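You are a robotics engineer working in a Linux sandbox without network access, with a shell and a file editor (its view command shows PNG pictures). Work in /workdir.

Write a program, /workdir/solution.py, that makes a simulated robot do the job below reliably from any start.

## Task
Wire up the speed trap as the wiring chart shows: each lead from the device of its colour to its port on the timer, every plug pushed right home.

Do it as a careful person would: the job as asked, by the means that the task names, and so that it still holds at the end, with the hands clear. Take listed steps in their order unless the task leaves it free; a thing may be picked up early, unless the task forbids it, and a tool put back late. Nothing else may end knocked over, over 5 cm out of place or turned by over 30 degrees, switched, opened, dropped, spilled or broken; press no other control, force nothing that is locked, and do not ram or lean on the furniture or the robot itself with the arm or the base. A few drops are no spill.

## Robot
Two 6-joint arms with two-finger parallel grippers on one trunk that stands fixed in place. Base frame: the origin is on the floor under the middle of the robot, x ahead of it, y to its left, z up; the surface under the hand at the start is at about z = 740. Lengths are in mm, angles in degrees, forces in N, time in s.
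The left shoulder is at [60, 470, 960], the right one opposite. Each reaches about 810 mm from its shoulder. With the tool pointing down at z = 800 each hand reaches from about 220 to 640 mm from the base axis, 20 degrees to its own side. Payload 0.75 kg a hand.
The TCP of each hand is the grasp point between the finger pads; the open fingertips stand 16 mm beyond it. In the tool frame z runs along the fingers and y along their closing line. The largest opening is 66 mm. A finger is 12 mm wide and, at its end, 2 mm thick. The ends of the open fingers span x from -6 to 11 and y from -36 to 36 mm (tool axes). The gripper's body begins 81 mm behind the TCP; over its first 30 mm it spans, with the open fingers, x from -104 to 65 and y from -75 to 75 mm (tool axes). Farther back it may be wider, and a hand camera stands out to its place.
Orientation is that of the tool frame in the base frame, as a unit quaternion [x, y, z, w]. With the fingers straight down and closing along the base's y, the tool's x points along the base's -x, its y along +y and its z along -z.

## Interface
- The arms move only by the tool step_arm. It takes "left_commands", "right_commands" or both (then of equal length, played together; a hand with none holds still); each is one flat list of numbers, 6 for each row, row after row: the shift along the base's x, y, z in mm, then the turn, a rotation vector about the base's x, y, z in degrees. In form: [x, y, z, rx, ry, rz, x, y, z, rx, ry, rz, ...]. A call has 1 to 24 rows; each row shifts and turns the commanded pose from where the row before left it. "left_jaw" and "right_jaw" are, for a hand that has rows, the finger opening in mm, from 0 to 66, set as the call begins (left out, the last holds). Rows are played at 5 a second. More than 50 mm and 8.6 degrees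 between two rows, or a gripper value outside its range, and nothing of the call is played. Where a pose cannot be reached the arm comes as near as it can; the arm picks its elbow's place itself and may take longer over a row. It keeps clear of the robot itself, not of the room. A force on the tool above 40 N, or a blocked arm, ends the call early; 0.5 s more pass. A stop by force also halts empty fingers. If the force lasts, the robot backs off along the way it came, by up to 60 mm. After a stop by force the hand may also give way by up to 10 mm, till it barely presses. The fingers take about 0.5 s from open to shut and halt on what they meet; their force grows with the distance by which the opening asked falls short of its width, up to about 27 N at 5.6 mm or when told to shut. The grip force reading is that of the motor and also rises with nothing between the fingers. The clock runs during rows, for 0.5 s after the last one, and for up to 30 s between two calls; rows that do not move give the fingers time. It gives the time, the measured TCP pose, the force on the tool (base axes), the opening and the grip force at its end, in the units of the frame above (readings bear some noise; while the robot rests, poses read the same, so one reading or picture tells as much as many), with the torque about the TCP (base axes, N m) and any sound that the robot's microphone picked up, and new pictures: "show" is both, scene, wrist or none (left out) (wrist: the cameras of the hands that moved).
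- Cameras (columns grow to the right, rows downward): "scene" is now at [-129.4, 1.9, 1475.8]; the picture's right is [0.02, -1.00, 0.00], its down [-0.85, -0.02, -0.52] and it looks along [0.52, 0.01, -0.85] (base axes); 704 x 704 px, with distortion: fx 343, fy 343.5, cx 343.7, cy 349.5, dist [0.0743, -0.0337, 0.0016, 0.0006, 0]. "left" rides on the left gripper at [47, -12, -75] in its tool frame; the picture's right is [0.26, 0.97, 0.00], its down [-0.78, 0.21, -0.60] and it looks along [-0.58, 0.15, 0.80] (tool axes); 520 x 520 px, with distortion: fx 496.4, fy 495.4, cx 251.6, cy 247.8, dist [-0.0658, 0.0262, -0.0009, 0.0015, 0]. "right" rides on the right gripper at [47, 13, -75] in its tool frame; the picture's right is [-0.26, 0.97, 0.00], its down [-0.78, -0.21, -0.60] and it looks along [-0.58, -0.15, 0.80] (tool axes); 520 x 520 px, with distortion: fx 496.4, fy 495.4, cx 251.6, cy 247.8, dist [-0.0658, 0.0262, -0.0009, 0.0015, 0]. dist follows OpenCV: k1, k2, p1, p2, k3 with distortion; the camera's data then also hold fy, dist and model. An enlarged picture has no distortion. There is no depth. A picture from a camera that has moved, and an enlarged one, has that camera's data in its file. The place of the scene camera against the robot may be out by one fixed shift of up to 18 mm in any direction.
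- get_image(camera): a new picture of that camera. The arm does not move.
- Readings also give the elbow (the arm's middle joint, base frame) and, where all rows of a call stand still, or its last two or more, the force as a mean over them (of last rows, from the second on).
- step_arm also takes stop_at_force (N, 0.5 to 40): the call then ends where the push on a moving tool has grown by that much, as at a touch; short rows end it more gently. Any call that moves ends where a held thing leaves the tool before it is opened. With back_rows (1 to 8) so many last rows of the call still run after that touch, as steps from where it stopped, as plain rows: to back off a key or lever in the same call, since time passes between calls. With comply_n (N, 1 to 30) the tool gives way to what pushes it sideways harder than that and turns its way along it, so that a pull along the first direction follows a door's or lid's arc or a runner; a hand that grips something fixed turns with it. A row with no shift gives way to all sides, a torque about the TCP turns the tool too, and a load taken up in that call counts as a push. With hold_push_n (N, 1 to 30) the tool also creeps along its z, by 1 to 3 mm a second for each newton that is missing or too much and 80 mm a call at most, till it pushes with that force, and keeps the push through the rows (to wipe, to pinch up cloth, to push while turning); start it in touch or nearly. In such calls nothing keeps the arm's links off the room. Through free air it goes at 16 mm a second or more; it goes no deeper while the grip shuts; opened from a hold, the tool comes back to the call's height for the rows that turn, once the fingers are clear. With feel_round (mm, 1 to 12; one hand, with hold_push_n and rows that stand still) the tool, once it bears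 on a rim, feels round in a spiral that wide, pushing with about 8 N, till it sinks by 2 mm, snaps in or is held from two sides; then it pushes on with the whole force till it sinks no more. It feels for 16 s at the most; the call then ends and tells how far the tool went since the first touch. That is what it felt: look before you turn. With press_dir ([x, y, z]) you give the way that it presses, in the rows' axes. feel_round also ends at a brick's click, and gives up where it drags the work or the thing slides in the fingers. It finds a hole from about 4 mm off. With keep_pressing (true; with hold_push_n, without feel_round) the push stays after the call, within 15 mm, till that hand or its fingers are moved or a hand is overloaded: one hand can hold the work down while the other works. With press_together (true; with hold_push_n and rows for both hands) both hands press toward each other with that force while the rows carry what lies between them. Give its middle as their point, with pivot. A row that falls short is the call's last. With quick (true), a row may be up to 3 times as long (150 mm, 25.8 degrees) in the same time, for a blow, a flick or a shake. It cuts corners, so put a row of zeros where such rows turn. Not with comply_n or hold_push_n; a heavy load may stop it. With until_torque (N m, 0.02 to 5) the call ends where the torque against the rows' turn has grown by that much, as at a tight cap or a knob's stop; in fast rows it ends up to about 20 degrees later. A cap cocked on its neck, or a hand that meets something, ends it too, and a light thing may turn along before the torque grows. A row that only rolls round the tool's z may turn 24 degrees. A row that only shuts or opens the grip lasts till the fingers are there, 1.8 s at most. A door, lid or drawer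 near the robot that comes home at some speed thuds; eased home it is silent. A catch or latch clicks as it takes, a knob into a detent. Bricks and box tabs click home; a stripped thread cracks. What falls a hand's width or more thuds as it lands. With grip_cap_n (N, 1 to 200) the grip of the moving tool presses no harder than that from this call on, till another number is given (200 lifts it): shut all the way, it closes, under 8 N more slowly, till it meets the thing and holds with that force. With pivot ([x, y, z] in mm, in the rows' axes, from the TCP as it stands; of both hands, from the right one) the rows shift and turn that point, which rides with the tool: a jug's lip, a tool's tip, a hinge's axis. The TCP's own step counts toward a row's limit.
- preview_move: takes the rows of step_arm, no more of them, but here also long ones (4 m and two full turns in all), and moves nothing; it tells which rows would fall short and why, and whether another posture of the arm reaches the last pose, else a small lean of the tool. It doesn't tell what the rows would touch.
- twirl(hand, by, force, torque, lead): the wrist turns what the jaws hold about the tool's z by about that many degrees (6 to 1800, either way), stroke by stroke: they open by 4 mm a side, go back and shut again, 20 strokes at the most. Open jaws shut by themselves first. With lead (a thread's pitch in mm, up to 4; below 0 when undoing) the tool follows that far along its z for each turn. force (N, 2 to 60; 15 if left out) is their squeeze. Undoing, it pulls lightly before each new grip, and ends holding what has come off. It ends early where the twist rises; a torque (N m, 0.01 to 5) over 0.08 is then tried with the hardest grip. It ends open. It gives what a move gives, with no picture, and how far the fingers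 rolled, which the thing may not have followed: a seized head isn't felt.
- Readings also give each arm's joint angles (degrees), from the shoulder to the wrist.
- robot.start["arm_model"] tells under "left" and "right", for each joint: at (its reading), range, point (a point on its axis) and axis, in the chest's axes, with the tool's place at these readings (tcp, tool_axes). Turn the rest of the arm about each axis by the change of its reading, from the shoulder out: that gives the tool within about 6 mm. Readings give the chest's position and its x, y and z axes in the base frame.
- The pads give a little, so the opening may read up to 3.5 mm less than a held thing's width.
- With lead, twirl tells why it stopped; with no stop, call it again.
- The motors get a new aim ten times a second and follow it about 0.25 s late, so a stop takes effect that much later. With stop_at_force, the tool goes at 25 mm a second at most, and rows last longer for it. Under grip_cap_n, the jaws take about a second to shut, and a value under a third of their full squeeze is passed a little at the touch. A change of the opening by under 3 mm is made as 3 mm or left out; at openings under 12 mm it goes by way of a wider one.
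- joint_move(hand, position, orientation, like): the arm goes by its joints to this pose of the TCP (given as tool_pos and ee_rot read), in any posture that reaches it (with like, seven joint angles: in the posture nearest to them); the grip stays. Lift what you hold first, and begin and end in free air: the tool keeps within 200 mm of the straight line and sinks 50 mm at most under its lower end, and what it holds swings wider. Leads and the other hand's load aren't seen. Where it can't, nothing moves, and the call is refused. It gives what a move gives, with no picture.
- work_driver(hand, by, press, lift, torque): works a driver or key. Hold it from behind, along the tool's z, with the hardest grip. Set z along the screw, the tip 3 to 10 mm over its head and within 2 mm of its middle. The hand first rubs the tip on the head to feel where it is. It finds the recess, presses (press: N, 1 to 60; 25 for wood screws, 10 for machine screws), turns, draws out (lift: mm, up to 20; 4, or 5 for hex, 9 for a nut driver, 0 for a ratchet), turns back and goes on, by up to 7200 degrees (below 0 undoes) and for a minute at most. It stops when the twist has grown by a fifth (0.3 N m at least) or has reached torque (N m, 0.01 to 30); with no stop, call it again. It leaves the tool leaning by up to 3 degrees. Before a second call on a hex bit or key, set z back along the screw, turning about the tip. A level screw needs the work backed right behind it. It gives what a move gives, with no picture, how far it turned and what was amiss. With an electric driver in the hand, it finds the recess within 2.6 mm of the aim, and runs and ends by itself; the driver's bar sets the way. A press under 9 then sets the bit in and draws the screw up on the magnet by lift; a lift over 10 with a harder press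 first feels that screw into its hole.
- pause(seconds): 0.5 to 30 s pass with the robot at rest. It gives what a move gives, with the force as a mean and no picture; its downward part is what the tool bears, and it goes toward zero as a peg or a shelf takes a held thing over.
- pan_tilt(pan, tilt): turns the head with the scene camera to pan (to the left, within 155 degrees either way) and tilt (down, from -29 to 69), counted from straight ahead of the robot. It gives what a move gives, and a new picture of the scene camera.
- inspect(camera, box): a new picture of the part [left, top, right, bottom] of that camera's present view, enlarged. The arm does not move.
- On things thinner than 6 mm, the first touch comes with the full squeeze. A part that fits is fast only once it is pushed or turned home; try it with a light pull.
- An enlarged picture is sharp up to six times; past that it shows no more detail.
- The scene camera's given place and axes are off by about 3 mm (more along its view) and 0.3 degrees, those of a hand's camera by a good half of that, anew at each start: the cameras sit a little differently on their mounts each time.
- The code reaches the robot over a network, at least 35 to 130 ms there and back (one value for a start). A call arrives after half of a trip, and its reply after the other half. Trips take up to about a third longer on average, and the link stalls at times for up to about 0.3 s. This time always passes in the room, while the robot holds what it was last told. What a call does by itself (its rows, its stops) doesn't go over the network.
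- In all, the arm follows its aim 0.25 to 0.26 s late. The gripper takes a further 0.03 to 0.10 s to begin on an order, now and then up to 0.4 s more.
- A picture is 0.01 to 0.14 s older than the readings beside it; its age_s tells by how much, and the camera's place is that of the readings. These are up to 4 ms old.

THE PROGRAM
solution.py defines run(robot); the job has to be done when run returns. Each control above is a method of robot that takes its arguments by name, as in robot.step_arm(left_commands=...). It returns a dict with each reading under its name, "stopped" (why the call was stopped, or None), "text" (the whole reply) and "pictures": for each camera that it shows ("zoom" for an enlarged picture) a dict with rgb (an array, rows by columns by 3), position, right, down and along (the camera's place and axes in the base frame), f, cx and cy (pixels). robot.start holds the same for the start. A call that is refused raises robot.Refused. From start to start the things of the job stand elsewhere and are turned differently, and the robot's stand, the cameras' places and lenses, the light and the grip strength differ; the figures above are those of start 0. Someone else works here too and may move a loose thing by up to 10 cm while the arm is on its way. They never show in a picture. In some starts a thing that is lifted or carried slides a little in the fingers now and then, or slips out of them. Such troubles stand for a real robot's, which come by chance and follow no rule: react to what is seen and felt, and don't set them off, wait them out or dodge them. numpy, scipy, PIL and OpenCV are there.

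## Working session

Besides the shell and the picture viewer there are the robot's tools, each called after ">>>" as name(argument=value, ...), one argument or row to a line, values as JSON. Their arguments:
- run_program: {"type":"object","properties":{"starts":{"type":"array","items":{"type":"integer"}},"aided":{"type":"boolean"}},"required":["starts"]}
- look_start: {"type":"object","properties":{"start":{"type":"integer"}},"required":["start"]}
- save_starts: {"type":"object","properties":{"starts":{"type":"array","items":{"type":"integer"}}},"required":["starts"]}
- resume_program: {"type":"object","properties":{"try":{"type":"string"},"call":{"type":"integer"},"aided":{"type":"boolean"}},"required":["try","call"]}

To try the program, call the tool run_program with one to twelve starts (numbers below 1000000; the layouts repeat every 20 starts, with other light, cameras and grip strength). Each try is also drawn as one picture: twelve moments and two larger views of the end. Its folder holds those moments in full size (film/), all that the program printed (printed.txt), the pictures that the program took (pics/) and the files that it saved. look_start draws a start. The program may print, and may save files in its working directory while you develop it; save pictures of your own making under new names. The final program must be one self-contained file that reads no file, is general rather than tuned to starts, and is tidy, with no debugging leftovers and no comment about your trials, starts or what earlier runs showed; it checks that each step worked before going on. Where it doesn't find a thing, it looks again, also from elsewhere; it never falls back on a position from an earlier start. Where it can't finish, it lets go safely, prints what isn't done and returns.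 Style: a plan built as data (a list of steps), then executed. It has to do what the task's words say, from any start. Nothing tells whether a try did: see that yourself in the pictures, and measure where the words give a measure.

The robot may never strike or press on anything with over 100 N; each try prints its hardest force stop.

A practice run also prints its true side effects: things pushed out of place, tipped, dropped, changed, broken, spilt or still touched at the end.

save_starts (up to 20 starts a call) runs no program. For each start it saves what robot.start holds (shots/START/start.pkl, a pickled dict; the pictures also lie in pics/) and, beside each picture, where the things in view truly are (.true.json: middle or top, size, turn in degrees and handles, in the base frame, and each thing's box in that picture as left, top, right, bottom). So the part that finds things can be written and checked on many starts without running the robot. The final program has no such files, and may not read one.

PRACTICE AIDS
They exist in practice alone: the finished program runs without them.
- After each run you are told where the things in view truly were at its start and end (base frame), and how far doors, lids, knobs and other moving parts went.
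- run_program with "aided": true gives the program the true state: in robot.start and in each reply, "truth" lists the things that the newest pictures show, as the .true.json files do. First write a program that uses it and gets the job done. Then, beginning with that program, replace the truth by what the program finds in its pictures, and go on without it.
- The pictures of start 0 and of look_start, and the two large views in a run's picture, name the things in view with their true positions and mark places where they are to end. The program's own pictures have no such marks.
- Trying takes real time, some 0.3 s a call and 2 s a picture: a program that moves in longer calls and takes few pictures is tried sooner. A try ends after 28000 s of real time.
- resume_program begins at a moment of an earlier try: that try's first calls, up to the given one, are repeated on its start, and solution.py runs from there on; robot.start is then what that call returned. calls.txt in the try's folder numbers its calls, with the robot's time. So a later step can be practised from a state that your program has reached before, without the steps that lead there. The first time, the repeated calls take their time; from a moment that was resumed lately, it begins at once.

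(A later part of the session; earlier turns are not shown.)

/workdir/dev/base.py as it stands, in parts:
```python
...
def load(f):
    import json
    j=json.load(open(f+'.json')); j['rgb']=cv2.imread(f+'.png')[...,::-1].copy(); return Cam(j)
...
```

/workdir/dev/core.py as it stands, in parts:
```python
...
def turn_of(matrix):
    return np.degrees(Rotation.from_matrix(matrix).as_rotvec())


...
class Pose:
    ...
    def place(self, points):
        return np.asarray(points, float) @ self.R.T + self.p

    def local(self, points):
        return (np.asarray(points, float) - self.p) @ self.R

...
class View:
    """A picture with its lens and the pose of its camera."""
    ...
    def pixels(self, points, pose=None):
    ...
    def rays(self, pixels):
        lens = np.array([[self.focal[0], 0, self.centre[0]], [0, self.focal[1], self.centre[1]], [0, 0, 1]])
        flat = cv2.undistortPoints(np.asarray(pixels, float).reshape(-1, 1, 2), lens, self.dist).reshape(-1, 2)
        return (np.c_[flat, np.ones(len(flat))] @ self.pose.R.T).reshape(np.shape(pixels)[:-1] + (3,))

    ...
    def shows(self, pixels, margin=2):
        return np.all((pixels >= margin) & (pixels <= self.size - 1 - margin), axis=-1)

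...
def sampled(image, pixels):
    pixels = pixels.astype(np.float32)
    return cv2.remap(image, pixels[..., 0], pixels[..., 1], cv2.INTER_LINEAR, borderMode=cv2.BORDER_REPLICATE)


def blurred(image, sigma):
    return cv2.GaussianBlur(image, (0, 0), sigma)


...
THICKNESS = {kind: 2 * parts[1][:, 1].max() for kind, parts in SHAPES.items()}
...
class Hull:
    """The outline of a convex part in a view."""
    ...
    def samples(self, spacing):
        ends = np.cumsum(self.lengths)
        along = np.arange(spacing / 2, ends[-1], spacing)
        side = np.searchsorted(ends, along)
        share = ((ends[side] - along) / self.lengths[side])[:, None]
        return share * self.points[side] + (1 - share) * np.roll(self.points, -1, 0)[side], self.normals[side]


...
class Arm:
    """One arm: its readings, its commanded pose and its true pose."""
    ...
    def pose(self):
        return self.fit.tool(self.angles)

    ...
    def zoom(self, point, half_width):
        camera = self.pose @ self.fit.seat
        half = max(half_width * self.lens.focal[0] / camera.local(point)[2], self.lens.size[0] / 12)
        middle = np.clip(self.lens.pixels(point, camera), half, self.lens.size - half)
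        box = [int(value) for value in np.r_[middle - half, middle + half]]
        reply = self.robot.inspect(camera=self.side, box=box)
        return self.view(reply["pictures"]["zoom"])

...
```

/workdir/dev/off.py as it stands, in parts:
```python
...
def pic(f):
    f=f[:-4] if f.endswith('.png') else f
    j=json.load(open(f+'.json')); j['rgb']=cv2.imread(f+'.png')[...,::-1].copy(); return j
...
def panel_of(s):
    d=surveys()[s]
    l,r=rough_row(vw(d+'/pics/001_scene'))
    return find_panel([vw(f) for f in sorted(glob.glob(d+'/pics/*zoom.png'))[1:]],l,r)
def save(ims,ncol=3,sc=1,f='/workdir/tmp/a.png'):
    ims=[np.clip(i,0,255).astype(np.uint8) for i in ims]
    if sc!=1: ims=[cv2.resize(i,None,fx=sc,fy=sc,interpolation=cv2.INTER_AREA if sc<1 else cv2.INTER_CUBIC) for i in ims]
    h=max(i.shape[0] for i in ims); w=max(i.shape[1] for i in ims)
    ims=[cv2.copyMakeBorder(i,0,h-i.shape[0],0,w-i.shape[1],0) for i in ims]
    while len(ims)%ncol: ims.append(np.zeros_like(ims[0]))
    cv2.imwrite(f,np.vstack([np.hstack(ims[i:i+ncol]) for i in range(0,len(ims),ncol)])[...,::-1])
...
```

```bash
cd /workdir; cut -c1-170 runs/023_start0/printed.txt | grep -v '^$'
```

```text
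calibrate left 5 [-0.3   0.35  0.03 -0.82  0.85 -1.17 16.23 -2.32 -4.28 -0.07  0.05  0.18  0.01  0.    0.01]
calibrate right 4 [-0.48 -0.03 -0.14 -0.37 -0.65  0.16  8.88 -0.2  -1.93  0.02  0.03  0.1   0.    0.    0.  ]
hover 3 [ 0.42  4.19 -0.48 -0.01 -0.15  0.06] [[0.05 0.45 0.01]]
above [-3.    0.38  0.12  0.13  0.1  -0.31]
down [ 0.48  1.01 -1.07 -0.14  0.12  0.11] [-2.8  1.3  1.5]
grip [ 1.33  1.12 -0.85 -0.08 -0.06  0.23] [-2.   0.8  1.4] 10.8
lifted 10.8
watch 6
   approach -17.0 [-16.15  -0.2    1.07] [-0.27 -0.08  0.29] [-3.5  2.4  1.5]
  measure q [0.66 0.6 ] support [0.28 0.31 0.06 0.33 0.21 0.49] moved [-2.03  1.03  0.61 -0.   -1.08 -1.79] anchors [ 0.09 -0.06  0.15] [-0.21 -0.13 -0.41]
   approach -13.0 [-12.62  -0.79   0.9 ] [-0.22 -0.13 -0.26] [-3.8  2.6  1. ]
   approach -10.0 [-9.64 -0.54  0.47] [-0.22 -0.13 -0.32] [-3.1  1.7  1. ]
  measure q [0.64 0.56] support [0.35 0.42 0.2  0.65 0.4  0.67] moved [-1.98  0.49  0.17  0.01  0.03  1.01] anchors [0.12 0.15 0.23] [-0.21 -0.14 -0.43]
   approach -7.0 [-7.58 -0.2   0.26] [0.22 0.07 0.02] [-2.4  1.9  1.5]
   approach -4.0 [-2.48 -1.89  0.71] [-0.07 -0.18 -0.01] [-3.2  2.1  1.7]
   approach -1.5 [-1.51  0.2   0.16] [-0.01 -0.08  0.01] [-3.   1.4  0.5]
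   approach 3.0 [ 2.04  0.33 -0.04] [-0.02 -0.11 -0.11] [-4.9  1.3  1. ]
   push 3 [ 3.5  -0.44  0.9 ] [ 0.05 -0.02 -0.41] [-5.3  1.9  0.3] [-0.01  0.06  0.   -0.05 -0.03  0.22]
   push 6 [ 5.35 -0.72  0.9 ] [-0.06 -0.26 -0.35] [-5.1  0.6 -0.6] [-0.04  0.14 -0.09  0.04  0.11  0.23]
  measure q [0. 0.] support [0.7  0.79 0.2  0.76 0.67 0.81] moved [-1.72  0.42 -0.68 -0.01  0.6   1.08] anchors [0.12 0.15 0.23] [-0.21 -0.14 -0.43]
   seen [ 3.63 -0.04  0.08] [-0.07  0.34  0.73]
   push 9 [ 6.72 -0.12 -0.07] [-0.04 -0.11 -0.44] [-6.8  1.1 -2.4] [-0.02  0.17 -0.17  0.02  0.26  0.43]
   push 12 [ 9.16  0.19 -0.03] [ 0.17  0.03 -0.48] [-14.7   2.1  -1.5] [-0.01  0.17 -0.17  0.02  0.24  0.67]
  measure q [0. 0.] support [0.7  0.73 0.   0.75 0.73 0.16] moved [ 0.09  0.15 -0.02  0.   -0.09  0.07] anchors [0.12 0.15 0.23] [-0.21 -0.14 -0.43]
   seen [ 9.24  0.35 -0.02] [ 0.18 -0.06 -0.41]
   push 15 [10.52  0.26  0.14] [ 0.04 -0.03 -0.1 ] [-18.7   2.8   0.8] [ 0.    0.19 -0.2   0.07  0.24  0.67]
   push 18 [14.45  0.42  0.22] [ 0.01 -0.22 -0.13] [-19.3   0.4  -0.4] [ 0.01  0.24 -0.32  0.23  0.39  0.55]
  measure q [0. 0.] support [0.67 0.66 0.   0.77 0.74 0.  ] moved [ 0.11 -0.04 -0.16 -0.    0.4  -0.2 ] anchors [0.12 0.15 0.23] [-0.21 -0.14 -0.43]
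   seen [14.56  0.34 -0.04] [ 0.01  0.18 -0.33]
   push 21 [15.12  0.42 -0.37] [ 0.42  0.13 -0.  ] [-29.7   2.9   2.8] [-0.05  0.17 -0.19  0.45  0.15  0.35]
   push 24 [16.14  0.11 -0.06] [ 0.53  0.07 -0.47] [-28.3   2.4  -0.1] [-0.11  0.12 -0.1   0.69 -0.06  0.37]
  measure q [0. 0.] support [0.71 0.61 0.   0.74 0.75 0.  ] moved [-1.07  0.29 -0.27  0.03 -0.6   0.38] anchors [0.12 0.15 0.23] [-0.21 -0.14 -0.43]
   seen [15.07  0.49 -0.18] [ 0.56 -0.54 -0.08]
   push 27 [17.15  0.39  0.1 ] [ 0.39 -0.33 -0.34] [-30.8   3.5  -1.6] [-0.18  0.14 -0.2   1.17  0.03  0.07]
hover 4 [-0.83  1.09 -2.13 -0.54 -0.03 -0.17] [[0.64 0.78 0.96]]
above [-4.28 -2.75 -3.41 -0.55  0.66  0.11]
down [ 1.14  0.2   2.23 -0.25 -0.    0.49] [-9.2 -6.9 11.6]
grip [ 3.19  2.15  2.23  0.54 -0.4  -0.  ] [-3.  -2.   5.1] 17.1
lifted 17.1
watch 3
   approach -17.0 [-16.25   1.39   1.65] [ 0.03 -0.71  0.21] [-3.2 -1.9  1.3]
  measure q [0.69 0.62] support [0.71 0.55 0.59 0.8  0.58 0.88] moved [ 1.98  3.85  0.38  0.31 -1.32  1.46] anchors [-0.13 -0.3  -0.14] [-0.33 -0.03 -0.26]
   approach -13.0 [-13.31   0.27   0.36] [ 0.17 -0.08  0.08] [-3.6 -2.8  1.1]
   approach -10.0 [-10.72   0.06   0.64] [ 0.13 -0.04  0.09] [-3.3 -2.3  0.2]
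  measure q [0.68 0.61] support [0.69 0.58 0.54 0.8  0.57 0.89] moved [-0.06  0.02  0.14  0.17 -0.14  0.16] anchors [-0.02 -0.49  0.05] [-0.09  0.04 -0.13]
   approach -7.0 [-6.92  0.17 -0.21] [ 0.22  0.02 -0.12] [-4.1 -2.4  2.3]
   approach -4.0 [-3.75  0.11  0.51] [-0.29  0.22  0.06] [-0.6 -0.2  1. ]
   approach -1.5 [-0.06  1.18  0.99] [ 0.09 -0.33  0.18] [-1.  -0.1  1.4]
   approach 3.0 [ 0.88  0.56 -0.01] [-0.    0.06 -0.15] [-4.7 -2.5  0.5]
   push 3 [ 1.43 -0.14  0.06] [-0.23  0.31 -0.  ] [-6.6 -1.  -0.2] [ 0.01 -0.06  0.18 -0.13 -0.29  0.2 ]
   push 6 [ 2.87  0.13 -0.15] [-0.12 -0.04  0.05] [-7.2 -0.9 -0.8] [-0.01 -0.08  0.19 -0.06 -0.3   0.19]
  measure q [0. 0.] support [0.73 0.62 0.25 0.77 0.42 0.69] moved [ 0.43 -0.41  0.01 -0.03 -0.14 -0.14] anchors [-0.02 -0.49  0.05] [-0.09  0.04 -0.13]
   seen [ 3.3  -0.31 -0.12] [-0.15 -0.19 -0.08]
   push 9 [ 3.71 -0.43 -0.13] [-0.25 -0.18  0.14] [-11.1  -2.1  -1.8] [-0.04 -0.07  0.13  0.18 -0.26  0.1 ]
   push 12 [ 4.81 -0.6  -0.21] [-0.36 -0.21  0.45] [-13.6  -1.4  -1.3] [-0.07 -0.06  0.03  0.46 -0.19  0.14]
  measure q [0. 0.] support [0.74 0.61 0.   0.82 0.45 0.88] moved [ 0.11  0.22  0.03 -0.03 -0.19  0.02] anchors [-0.02 -0.49  0.05] [-0.09  0.04 -0.13]
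   seen [ 4.92 -0.37 -0.15] [-0.39 -0.41  0.47]
   push 15 [ 6.28 -0.14 -0.05] [-0.24 -0.21  0.29] [-17.4  -1.3  -2.2] [-0.11 -0.04 -0.04  0.68 -0.13  0.12]
   push 18 [10.12 -0.08  0.24] [-0.36 -0.58  0.7 ] [-16.1   1.1  -6.2] [-0.19  0.04 -0.28  1.18  0.15  0.05]
  measure q [0. 0.] support [0.69 0.62 0.   0.77 0.41 0.  ] moved [-0.16  0.07  0.3   0.06  0.07 -0.22] anchors [-0.02 -0.49  0.05] [-0.09  0.04 -0.13]
   seen [ 9.96 -0.04  0.53] [-0.31 -0.5   0.48]
   push 21 [10.37  0.28  0.25] [-0.21  0.04  0.15] [-27.8  -4.2  -0.4] [-0.22  0.02 -0.2   1.22  0.02  0.13]
   push 24 [10.65  0.21 -0.04] [-0.27  0.03  0.26] [-31.1  -4.5   0.4] [-0.25 -0.02 -0.13  1.29 -0.09  0.24]
  measure q [0. 0.] support [0.72 0.63 0.   0.79 0.41 0.  ] moved [-0.45 -0.05  0.27  0.13 -0.06 -0.35] anchors [-0.02 -0.49  0.05] [-0.09  0.04 -0.13]
   seen [10.2   0.1   0.25] [-0.14 -0.03 -0.09]
   push 27 [10.4   0.28  0.14] [-0.26 -0.04  0.12] [-35.7  -5.1   1. ] [-0.3  -0.05 -0.06  1.42 -0.19  0.23]
hover 5 [-2.7   2.31 -0.54  0.08 -0.15 -0.59] [[0.15 0.53 0.01]]
above [-2.23  2.4  -1.91  0.33  0.14  0.31]
down [-0.6   1.33 -0.47  0.25 -0.1   0.12] [-2.9  1.7  2.1]
grip [ 0.52  0.32 -0.89 -0.04 -0.39  0.18] [-1.7  2.   2.9] 10.8
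lifted 10.8
watch 5
   approach -17.0 [-18.39  -0.38  -0.2 ] [-0.37 -0.05 -0.07] [-3.8  0.8  1.7]
  measure q [0.72 0.79] support [0.44 0.35 0.25 0.56 0.3  0.42] moved [-3.29  1.66 -1.9  -0.01  1.23  1.3 ] anchors [-0.36  0.7  -0.51] [ 0.1  -0.12 -0.1 ]
   approach -13.0 [-12.51   0.4   -0.01] [-0.16  0.05 -0.05] [-3.4  1.6  2.1]
   approach -10.0 [-8.65  0.31  0.55] [ 0.01 -0.18  0.07] [-2.7  2.1  1.1]
  measure q [0.7  0.78] support [0.4  0.53 0.74 0.79 0.67 0.62] moved [-1.36  0.04  1.17  0.03 -2.13  0.01] anchors [-0.42  0.73 -0.6 ] [ 0.06 -0.09 -0.09]
   approach -7.0 [-6.19 -0.49  0.28] [-0.1  -0.08 -0.35] [-3.7  0.3  0.4]
   approach -4.0 [-3.52 -0.05  0.08] [-0.11 -0.07 -0.35] [-2.8  1.6  1. ]
   approach -1.5 [-1.55  1.19  0.59] [ 0.16 -0.22  0.16] [-4.4  2.3  0.6]
   approach 3.0 [ 1.34  0.02 -0.33] [0.01 0.37 0.11] [-5.6  1.5  1. ]
   push 3 [ 1.81  0.02 -0.23] [ 0.06  0.43 -0.09] [-5.2  1.3  1.1] [ 0.03 -0.07  0.18 -0.27 -0.31  0.3 ]
   push 6 [ 2.95  0.27 -0.18] [ 0.35  0.09 -0.04] [-7.1  0.  -0.4] [-0.03 -0.11  0.26  0.02 -0.48  0.02]
  measure q [0. 0.] support [0.6  0.75 0.   0.84 0.66 0.89] moved [-0.46 -0.08  0.29  0.04 -0.51 -0.46] anchors [-0.42  0.73 -0.6 ] [ 0.06 -0.09 -0.09]
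   seen [2.49 0.12 0.2 ] [ 0.39 -0.42 -0.5 ]
   push 9 [ 3.79 -0.06  0.3 ] [ 0.21 -0.47 -0.26] [-12.2   2.4  -1.1] [-0.11 -0.05  0.09  0.52 -0.22 -0.38]
   push 12 [4.38 0.09 0.38] [-0.17  0.04 -0.14] [-15.3   1.4  -1.1] [-0.05 -0.01  0.08  0.27 -0.21 -0.09]
  measure q [0. 0.] support [0.61 0.82 0.   0.82 0.69 0.7 ] moved [ 0.34 -0.1  -0.11  0.02 -0.33 -0.41] anchors [-0.42  0.73 -0.6 ] [ 0.06 -0.09 -0.09]
   seen [ 4.72 -0.08  0.33] [-0.15 -0.28 -0.55]
   push 15 [6.12 0.16 0.36] [ 0.1  -0.21 -0.02] [-18.6   0.9  -0.5] [-0.09  0.03  0.    0.53 -0.12 -0.36]
   push 18 [10.13 -0.17  1.13] [-0.08 -0.49 -0.49] [-18.3   1.8  -1.4] [-0.08  0.18 -0.22  0.62  0.21 -0.25]
  measure q [0. 0.] support [0.65 0.83 0.   0.8  0.66 0.  ] moved [-0.38 -0.03 -0.34  0.04  1.2  -0.21] anchors [-0.42  0.73 -0.6 ] [ 0.06 -0.09 -0.09]
   seen [ 9.75 -0.24  0.6 ] [-0.05  0.72 -0.7 ]
   push 21 [10.19 -0.03  0.25] [-0.09  0.63 -0.04] [-27.7   1.4   2.3] [-0.01  0.14  0.03  0.06 -0.23  0.31]
   push 24 [12.91  0.04  0.67] [ 0.05 -0.15  0.08] [-28.    1.2   0.3] [-0.05  0.19 -0.01  0.25 -0.2   0.04]
  measure q [0. 0.] support [0.67 0.74 0.   0.76 0.75 0.  ] moved [-2.68  0.06 -0.5   0.03 -0.22 -0.17] anchors [-0.42  0.73 -0.6 ] [ 0.06 -0.09 -0.09]
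   seen [10.23  0.06  0.21] [ 0.08 -0.37 -0.09]
   push 27 [13.52  0.26  0.43] [ 0.29 -0.35 -0.35] [-31.7   2.9  -0.6] [-0.1   0.26 -0.14  0.7  -0.05 -0.24]
```

```bash
cd /workdir; d=runs/023_start0; python3 - <<'E'
import sys; sys.path.insert(0,'dev')
from off import *
d='runs/023_start0'
z=sorted(glob.glob(d+'/pics/*zoom.png'))[3:]
ims=[pic(z[i])['rgb'] for i in (6,13,20)]
for f in ('d003_m','d010_m','d017_m'):
    ims.append(cv2.imread(f'{d}/{f}.jpg')[...,::-1])
top=np.hstack(ims[:3]+[pic(sorted(glob.glob(d+'/pics/*scene.png'))[-1])['rgb'][130:390,190:450].repeat(2,0).repeat(2,1)])
h=[cv2.imread(f)[...,::-1] for f in sorted(glob.glob(d+'/*hover.jpg'))]
save([top,np.hstack(ims[3:5]),np.hstack([ims[5],h[0],h[2]])],1,0.8)
E
```

```text
(no output)
```

View /workdir/tmp/a.png

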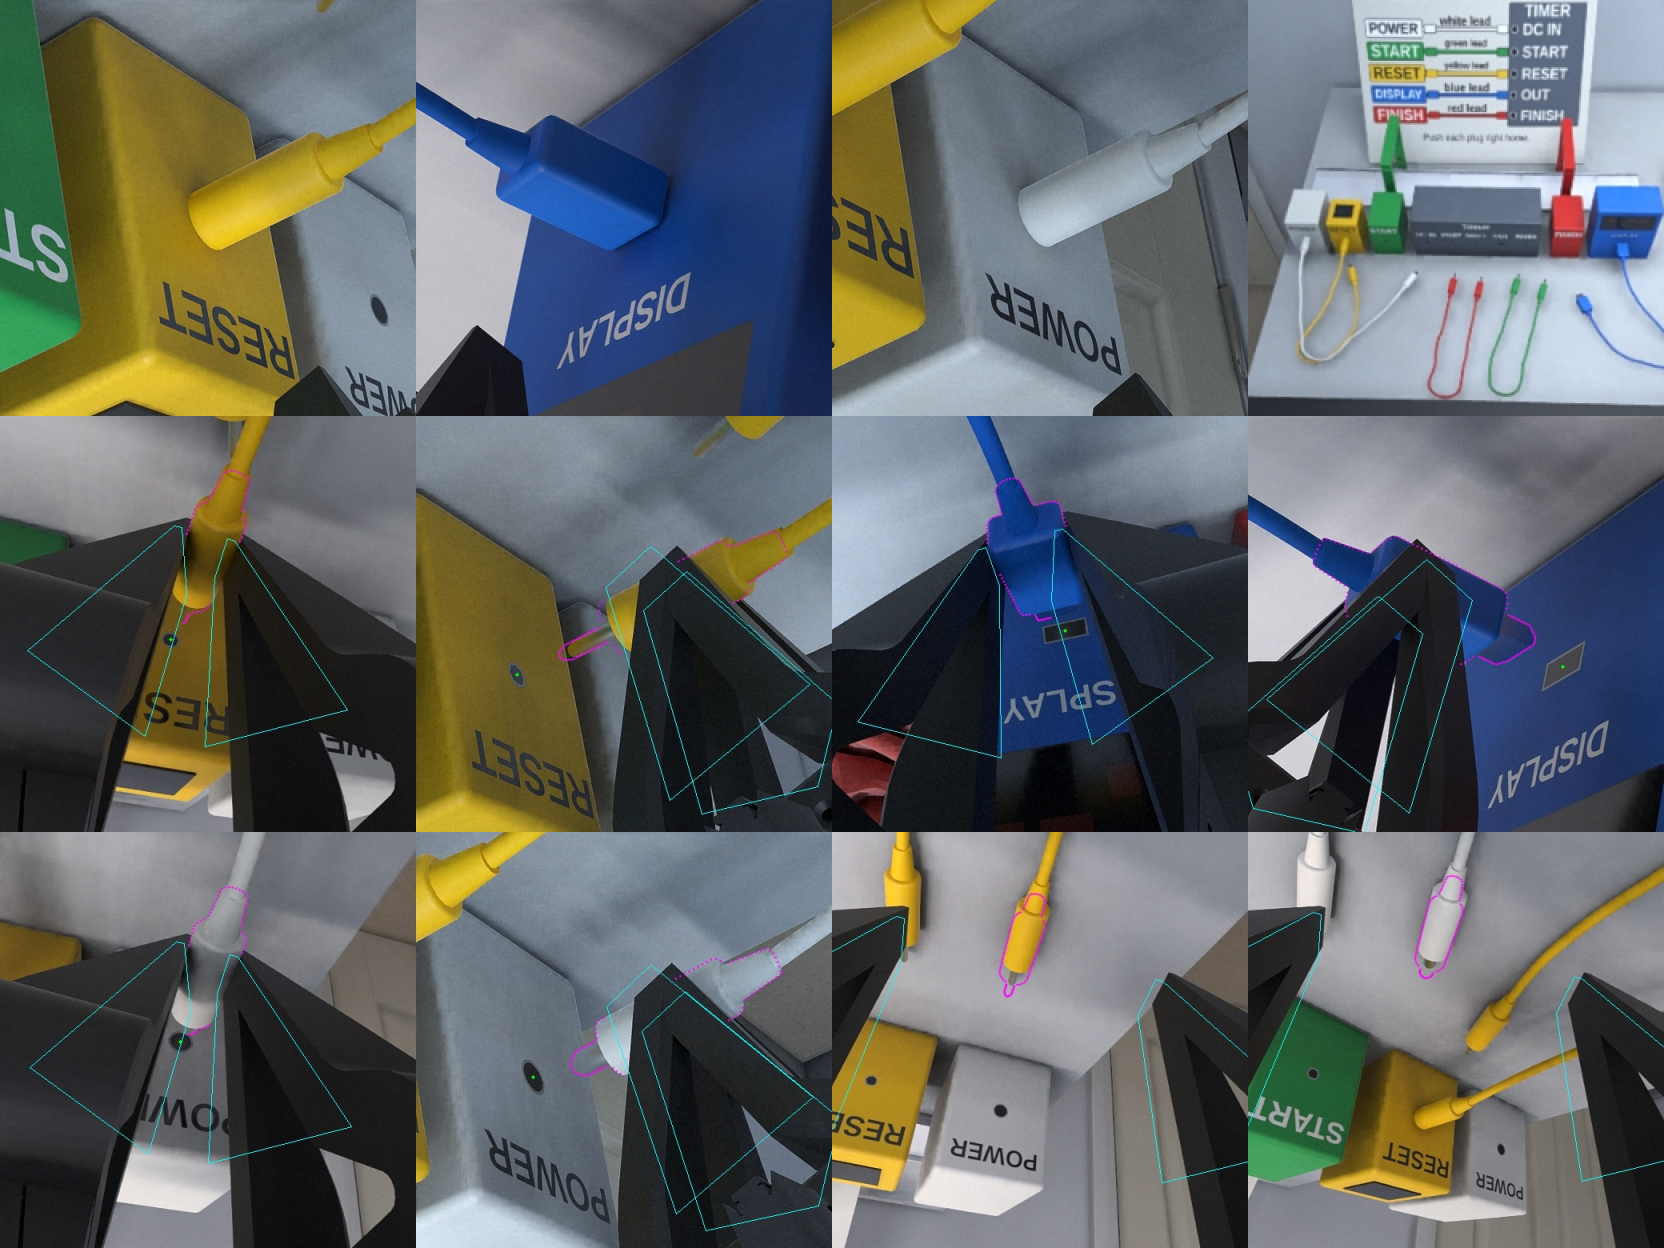

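```bash
cd /workdir && cat > tmp/t12.py <<'E'
import sys; sys.path.insert(0,'dev')
from off import *
ims=[]
C=np.array([(-6,0,16),(6,0,16),(6,2,16),(-6,2,16),(-6,0,16),(-6,0,6),(6,0,6),(6,0,16),(6,0,-24),(-6,0,-24),(-6,0,6)],float)
for f in sys.argv[1:]:
    own,side,g,plug,tool,port=pickle.load(open(f,'rb')); w=THICKNESS[port.kind]
    print(tool.local(plug.p),turn_of(tool.R.T@plug.R))
    for v,sc,half in ((own,2.5,104),(side,1,260)):
        im=np.clip(255*(v.rgb/255.)**.6,0,255).astype(np.uint8); im=cv2.resize(im,None,fx=sc,fy=sc,interpolation=cv2.INTER_CUBIC)
        for s in (-1,1): cv2.polylines(im,[((v.pixels(tool.place((C+[0,w/2,0])*[1,s,1]))+.5)*sc).astype(np.int32)],False,(0,255,255) if s>0 else (255,128,0),1)
        if sc>1: c=(v.pixels(tool.place([0,0,2]))*sc).astype(int); im=im[c[1]-260:c[1]+260,c[0]-260:c[0]+260]
        ims.append(im)
save(ims,4,0.8)
E
python3 tmp/t12.py runs/023_start0/d003.pkl runs/023_start0/d010.pkl runs/023_start1/d003.pkl runs/023_start1/d010.pkl runs/023_start1/d017.pkl runs/023_start0/d017.pkl
```

```text
[-11.29   0.43  13.54] [   1.46 -162.99   -0.11]
[-13.71   3.47  17.85] [  -2.27 -162.87    0.57]
[-15.52  -1.27  14.78] [  -1.14 -162.37    0.05]
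[-16.53  -2.32  17.6 ] [   1.76 -161.7    -0.42]
[-17.36  -1.01  15.46] [   0.51 -162.45    0.25]
[-11.78   0.92  14.38] [  -1.54 -162.59    0.62]
```

View /workdir/tmp/a.png

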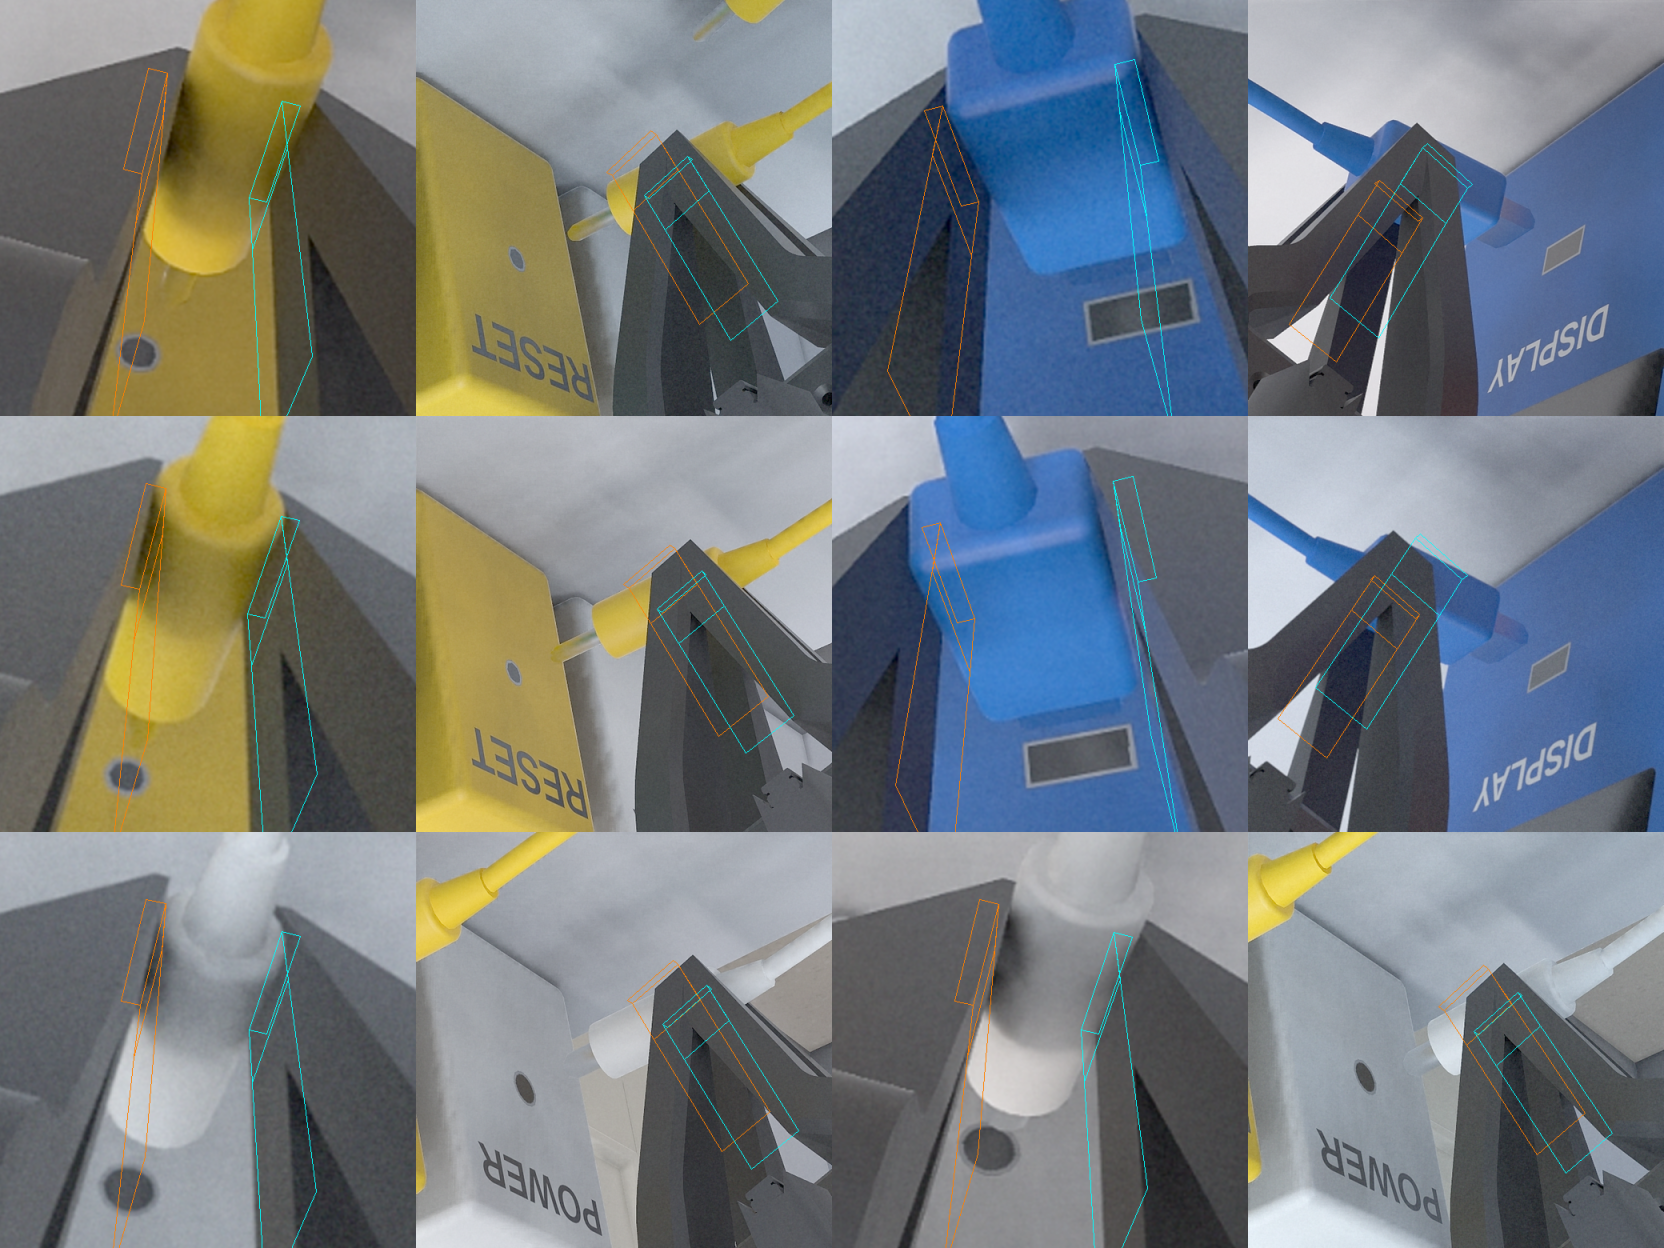

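```bash
cd /workdir && python3 - <<'E'
import sys; sys.path.insert(0,'dev')
from off import *
ims=[]
for sd in ('left','right'):
    S=[pic(f'shots/{s}/pics/000_{sd}')['rgb'].astype(float) for s in range(20) if glob.glob(f'shots/{s}/pics/000_{sd}.png')]
    ims.append(255*(np.median(S,0)/255)**.6)
for f in ('runs/023_start0/pics/009_left','runs/023_start0/pics/013_right'):
    ims.append(255*(pic(f)['rgb']/255)**.6)
for im in ims:
    for k in range(0,520,50): im[k,::4]=(255,0,0); im[::4,k]=(255,0,0)
save(ims,2,1.5)
E
```

```text
(no output)
```

View /workdir/tmp/a.png

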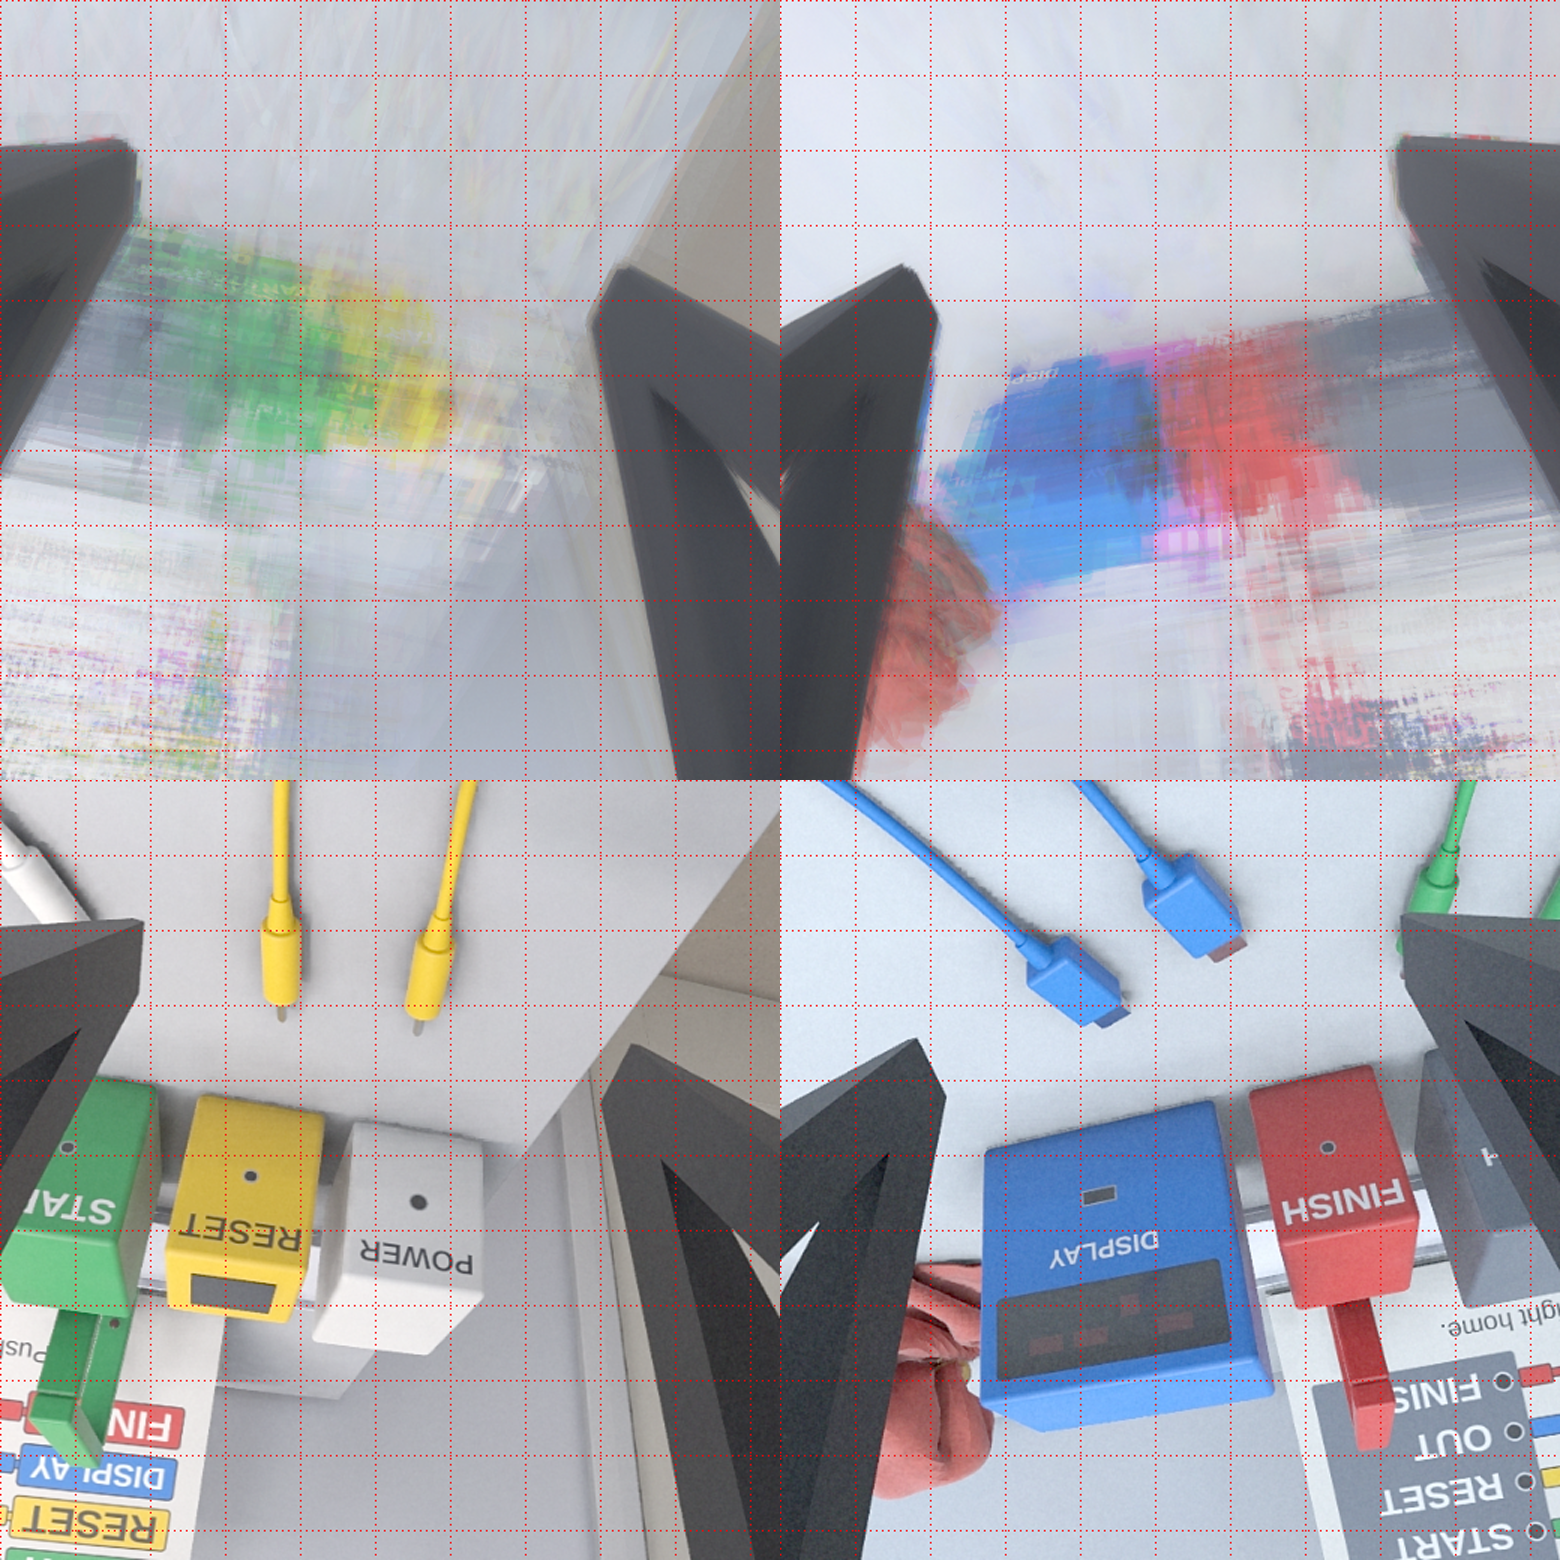

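```bash
cd /workdir && cat > tmp/t13.py <<'E'
import sys; sys.path.insert(0,'dev')
from off import *
from scipy.optimize import minimize
V=[]
for s in range(20):
    try: st=pickle.load(open(f'shots/{s}/start.pkl','rb'))
    except Exception: continue
    class Rb: start=st
    for sd in ('left','right'):
        A=Arm(Rb,sd); v=View(st['pictures'][sd]); v.pose=A.fit.mount; V.append((s,sd,v,np.log(blurred(v.rgb.max(-1),1.0)+15)))
print(np.array([np.r_[v.pose.p,v.focal,v.centre] for _,_,v,_ in V[:10]]))
def hulls(c,w=66): return [(c+[0,w/2,0])*[1,s,1] for s in (-1,1)]
def mk(x): return np.array([(x[0],0,x[1]),(x[0],x[8],x[1]),(x[2],0,x[3]),(x[4],x[5],-20),(x[6],x[7],-20),(x[6],0,-20)])
def score(v,g,c,shifts,d=2):
    P,N=[],[]
    for h in hulls(c):
        p,n=Hull(v,h).samples(4); k=(p[:,2]>-12)&v.shows(v.pixels(p),12); P.append(p[k]);N.append(n[k])
    P,N=np.vstack(P),np.vstack(N); px=v.pixels(P+shifts[:,None])
    return np.clip(sampled(g,px+d*N)-sampled(g,px-d*N),-.3,.8).mean(1)
G=np.array(np.meshgrid(*[np.arange(-4,5)]*3)).reshape(3,-1).T.astype(float)
def best(v,g,c):
    s=np.zeros(3)
    for st,d in ((1.2,4),(.4,2),(.15,1.5)):
        sc=score(v,g,c,s+G*st,d); s=s+G[sc.argmax()]*st
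    return s,sc.max()
v=[v for s,sd,v,g in V if sd=='left']; m=View(dict(rgb=v[0].rgb,position=v[0].pose.p,right=v[0].pose.R[:,0],down=v[0].pose.R[:,1],along=v[0].pose.R[:,2],f=np.mean([a.focal[0] for a in v]),cx=np.mean([a.centre[0] for a in v]),cy=np.mean([a.centre[1] for a in v]),dist=np.mean([a.dist for a in v],0)))
def hit(px,y): r=m.rays(np.array(px,float)); return m.pose.p+r*(y-m.pose.p[1])/r[1]
for px,y in (((88,95),-33),((90,142),-33),((415,178),33),((395,215),33)): print(hit(px,y))
x=np.array([9,16,-2,16,-20,3,16,16,2.])
for it in range(4):
    S=[best(v,g,mk(x)) for _,_,v,g in V]; sh=np.array([s for s,_ in S]); print(x,'mean',sh.mean(0),'sd',sh.std(0),np.mean([q for _,q in S]))
    mean=sh.mean(0)*[1,0,1]; sh-=mean; x[[0,2,4,6]]+=mean[0]; x[[1,3]]+=mean[2]
    x=minimize(lambda x:-np.mean([score(v,g,mk(x),s[None],2.5 if it<2 else 1.5)[0] for (_,_,v,g),s in zip(V,sh)]),x,method='Nelder-Mead',options=dict(maxfev=400,initial_simplex=x+np.vstack([np.zeros(9),np.diag([1,1,1,1,4,3,4,3,1.])]))).x
print(mk(x))
for (s,sd,_,_),(a,q) in list(zip(V,S))[:12]: print(s,sd,a,'%.2f'%q)
print(sorted(round(float(q),2) for _,q in S))
ims=[]
for (s,sd,v,g),a in list(zip(V,sh))[:6]:
    im=np.clip(255*(v.rgb/255)**.6,0,255).astype(np.uint8).copy()
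    for h in hulls(mk(x)): cv2.polylines(im,[Hull(v,h+a).pixels.astype(np.int32)],True,(0,255,255),1)
    ims.append(im)
save(ims,3)
E
time python3 tmp/t13.py
```

```text
[[ 48.24 -11.53 -76.14 496.4  495.4  251.6  247.8 ]
 [ 47.65  13.98 -75.49 496.4  495.4  251.6  247.8 ]
 [ 47.88 -13.14 -75.85 496.4  495.4  251.6  247.8 ]
 [ 48.18  12.43 -75.1  496.4  495.4  251.6  247.8 ]
 [ 46.82 -11.42 -76.05 496.4  495.4  251.6  247.8 ]
 [ 46.02  13.72 -75.57 496.4  495.4  251.6  247.8 ]
 [ 47.39 -11.18 -76.18 496.4  495.4  251.6  247.8 ]
 [ 46.12  13.97 -75.4  496.4  495.4  251.6  247.8 ]
 [ 46.52 -11.09 -76.24 496.4  495.4  251.6  247.8 ]
 [ 45.72  13.77 -75.16 496.4  495.4  251.6  247.8 ]]
[  9.6  -33.    14.51]
[ -2.54 -33.    19.37]
[ 9.93 33.   12.76]
[ 0.41 33.   13.14]
[  9.  16.  -2.  16. -20.   3.  16.  16.   2.] mean [ 0.81 -0.47 -2.19] sd [1.69 1.64 1.95] 0.35029855
[  9.68  14.26  -1.12  13.13 -10.48   2.17  16.57  17.16   0.74] mean [-0.35 -0.45  1.04] sd [1.78 1.49 1.51] 0.6151656
[  9.32  15.21  -0.99  15.68 -11.47   2.45  15.92  18.58   1.11] mean [ 0.01 -0.47 -0.08] sd [1.78 1.47 1.51] 0.65629095
[  9.2   15.22  -0.93  15.53 -11.85   2.64  15.54  19.39   1.59] mean [-0.   -0.46  0.04] sd [1.79 1.47 1.48] 0.6614272
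[[  9.16   0.    15.36]
 [  9.16   1.58  15.36]
 [ -0.93   0.    15.46]
 [-12.18   2.79 -20.  ]
 [ 15.25  20.46 -20.  ]
 [ 15.25   0.   -20.  ]]
0 left [ 1.2   1.35 -1.35] 0.64
0 right [0.55 2.4  0.9 ] 0.68
1 left [ 1.2  -2.   -2.15] 0.67
1 right [ 1.05 -1.75 -0.5 ] 0.74
2 left [-1.05 -0.25 -0.6 ] 0.71
2 right [-4.25  0.55  1.3 ] 0.70
3 left [ 3.35  0.55 -2.4 ] 0.65
3 right [-0.95  1.35  0.45] 0.64
4 left [-3.2  1.6  3.2] 0.55
4 right [-2.15  3.35  1.5 ] 0.73
5 left [ 1.35 -2.55 -0.7 ] 0.47
5 right [-0.25  1.05 -0.3 ] 0.72
[0.47, 0.5, 0.53, 0.55, 0.58, 0.59, 0.6, 0.62, 0.63, 0.64, 0.64, 0.64, 0.64, 0.64, 0.65, 0.65, 0.66, 0.67, 0.67, 0.68, 0.68, 0.68, 0.68, 0.68, 0.69, 0.7, 0.7, 0.71, 0.71, 0.71, 0.71, 0.72, 0.72, 0.72, 0.72, 0.73, 0.73, 0.74, 0.74, 0.75]
real	0m26.973s
user	0m25.830s
sys	0m1.607s
```

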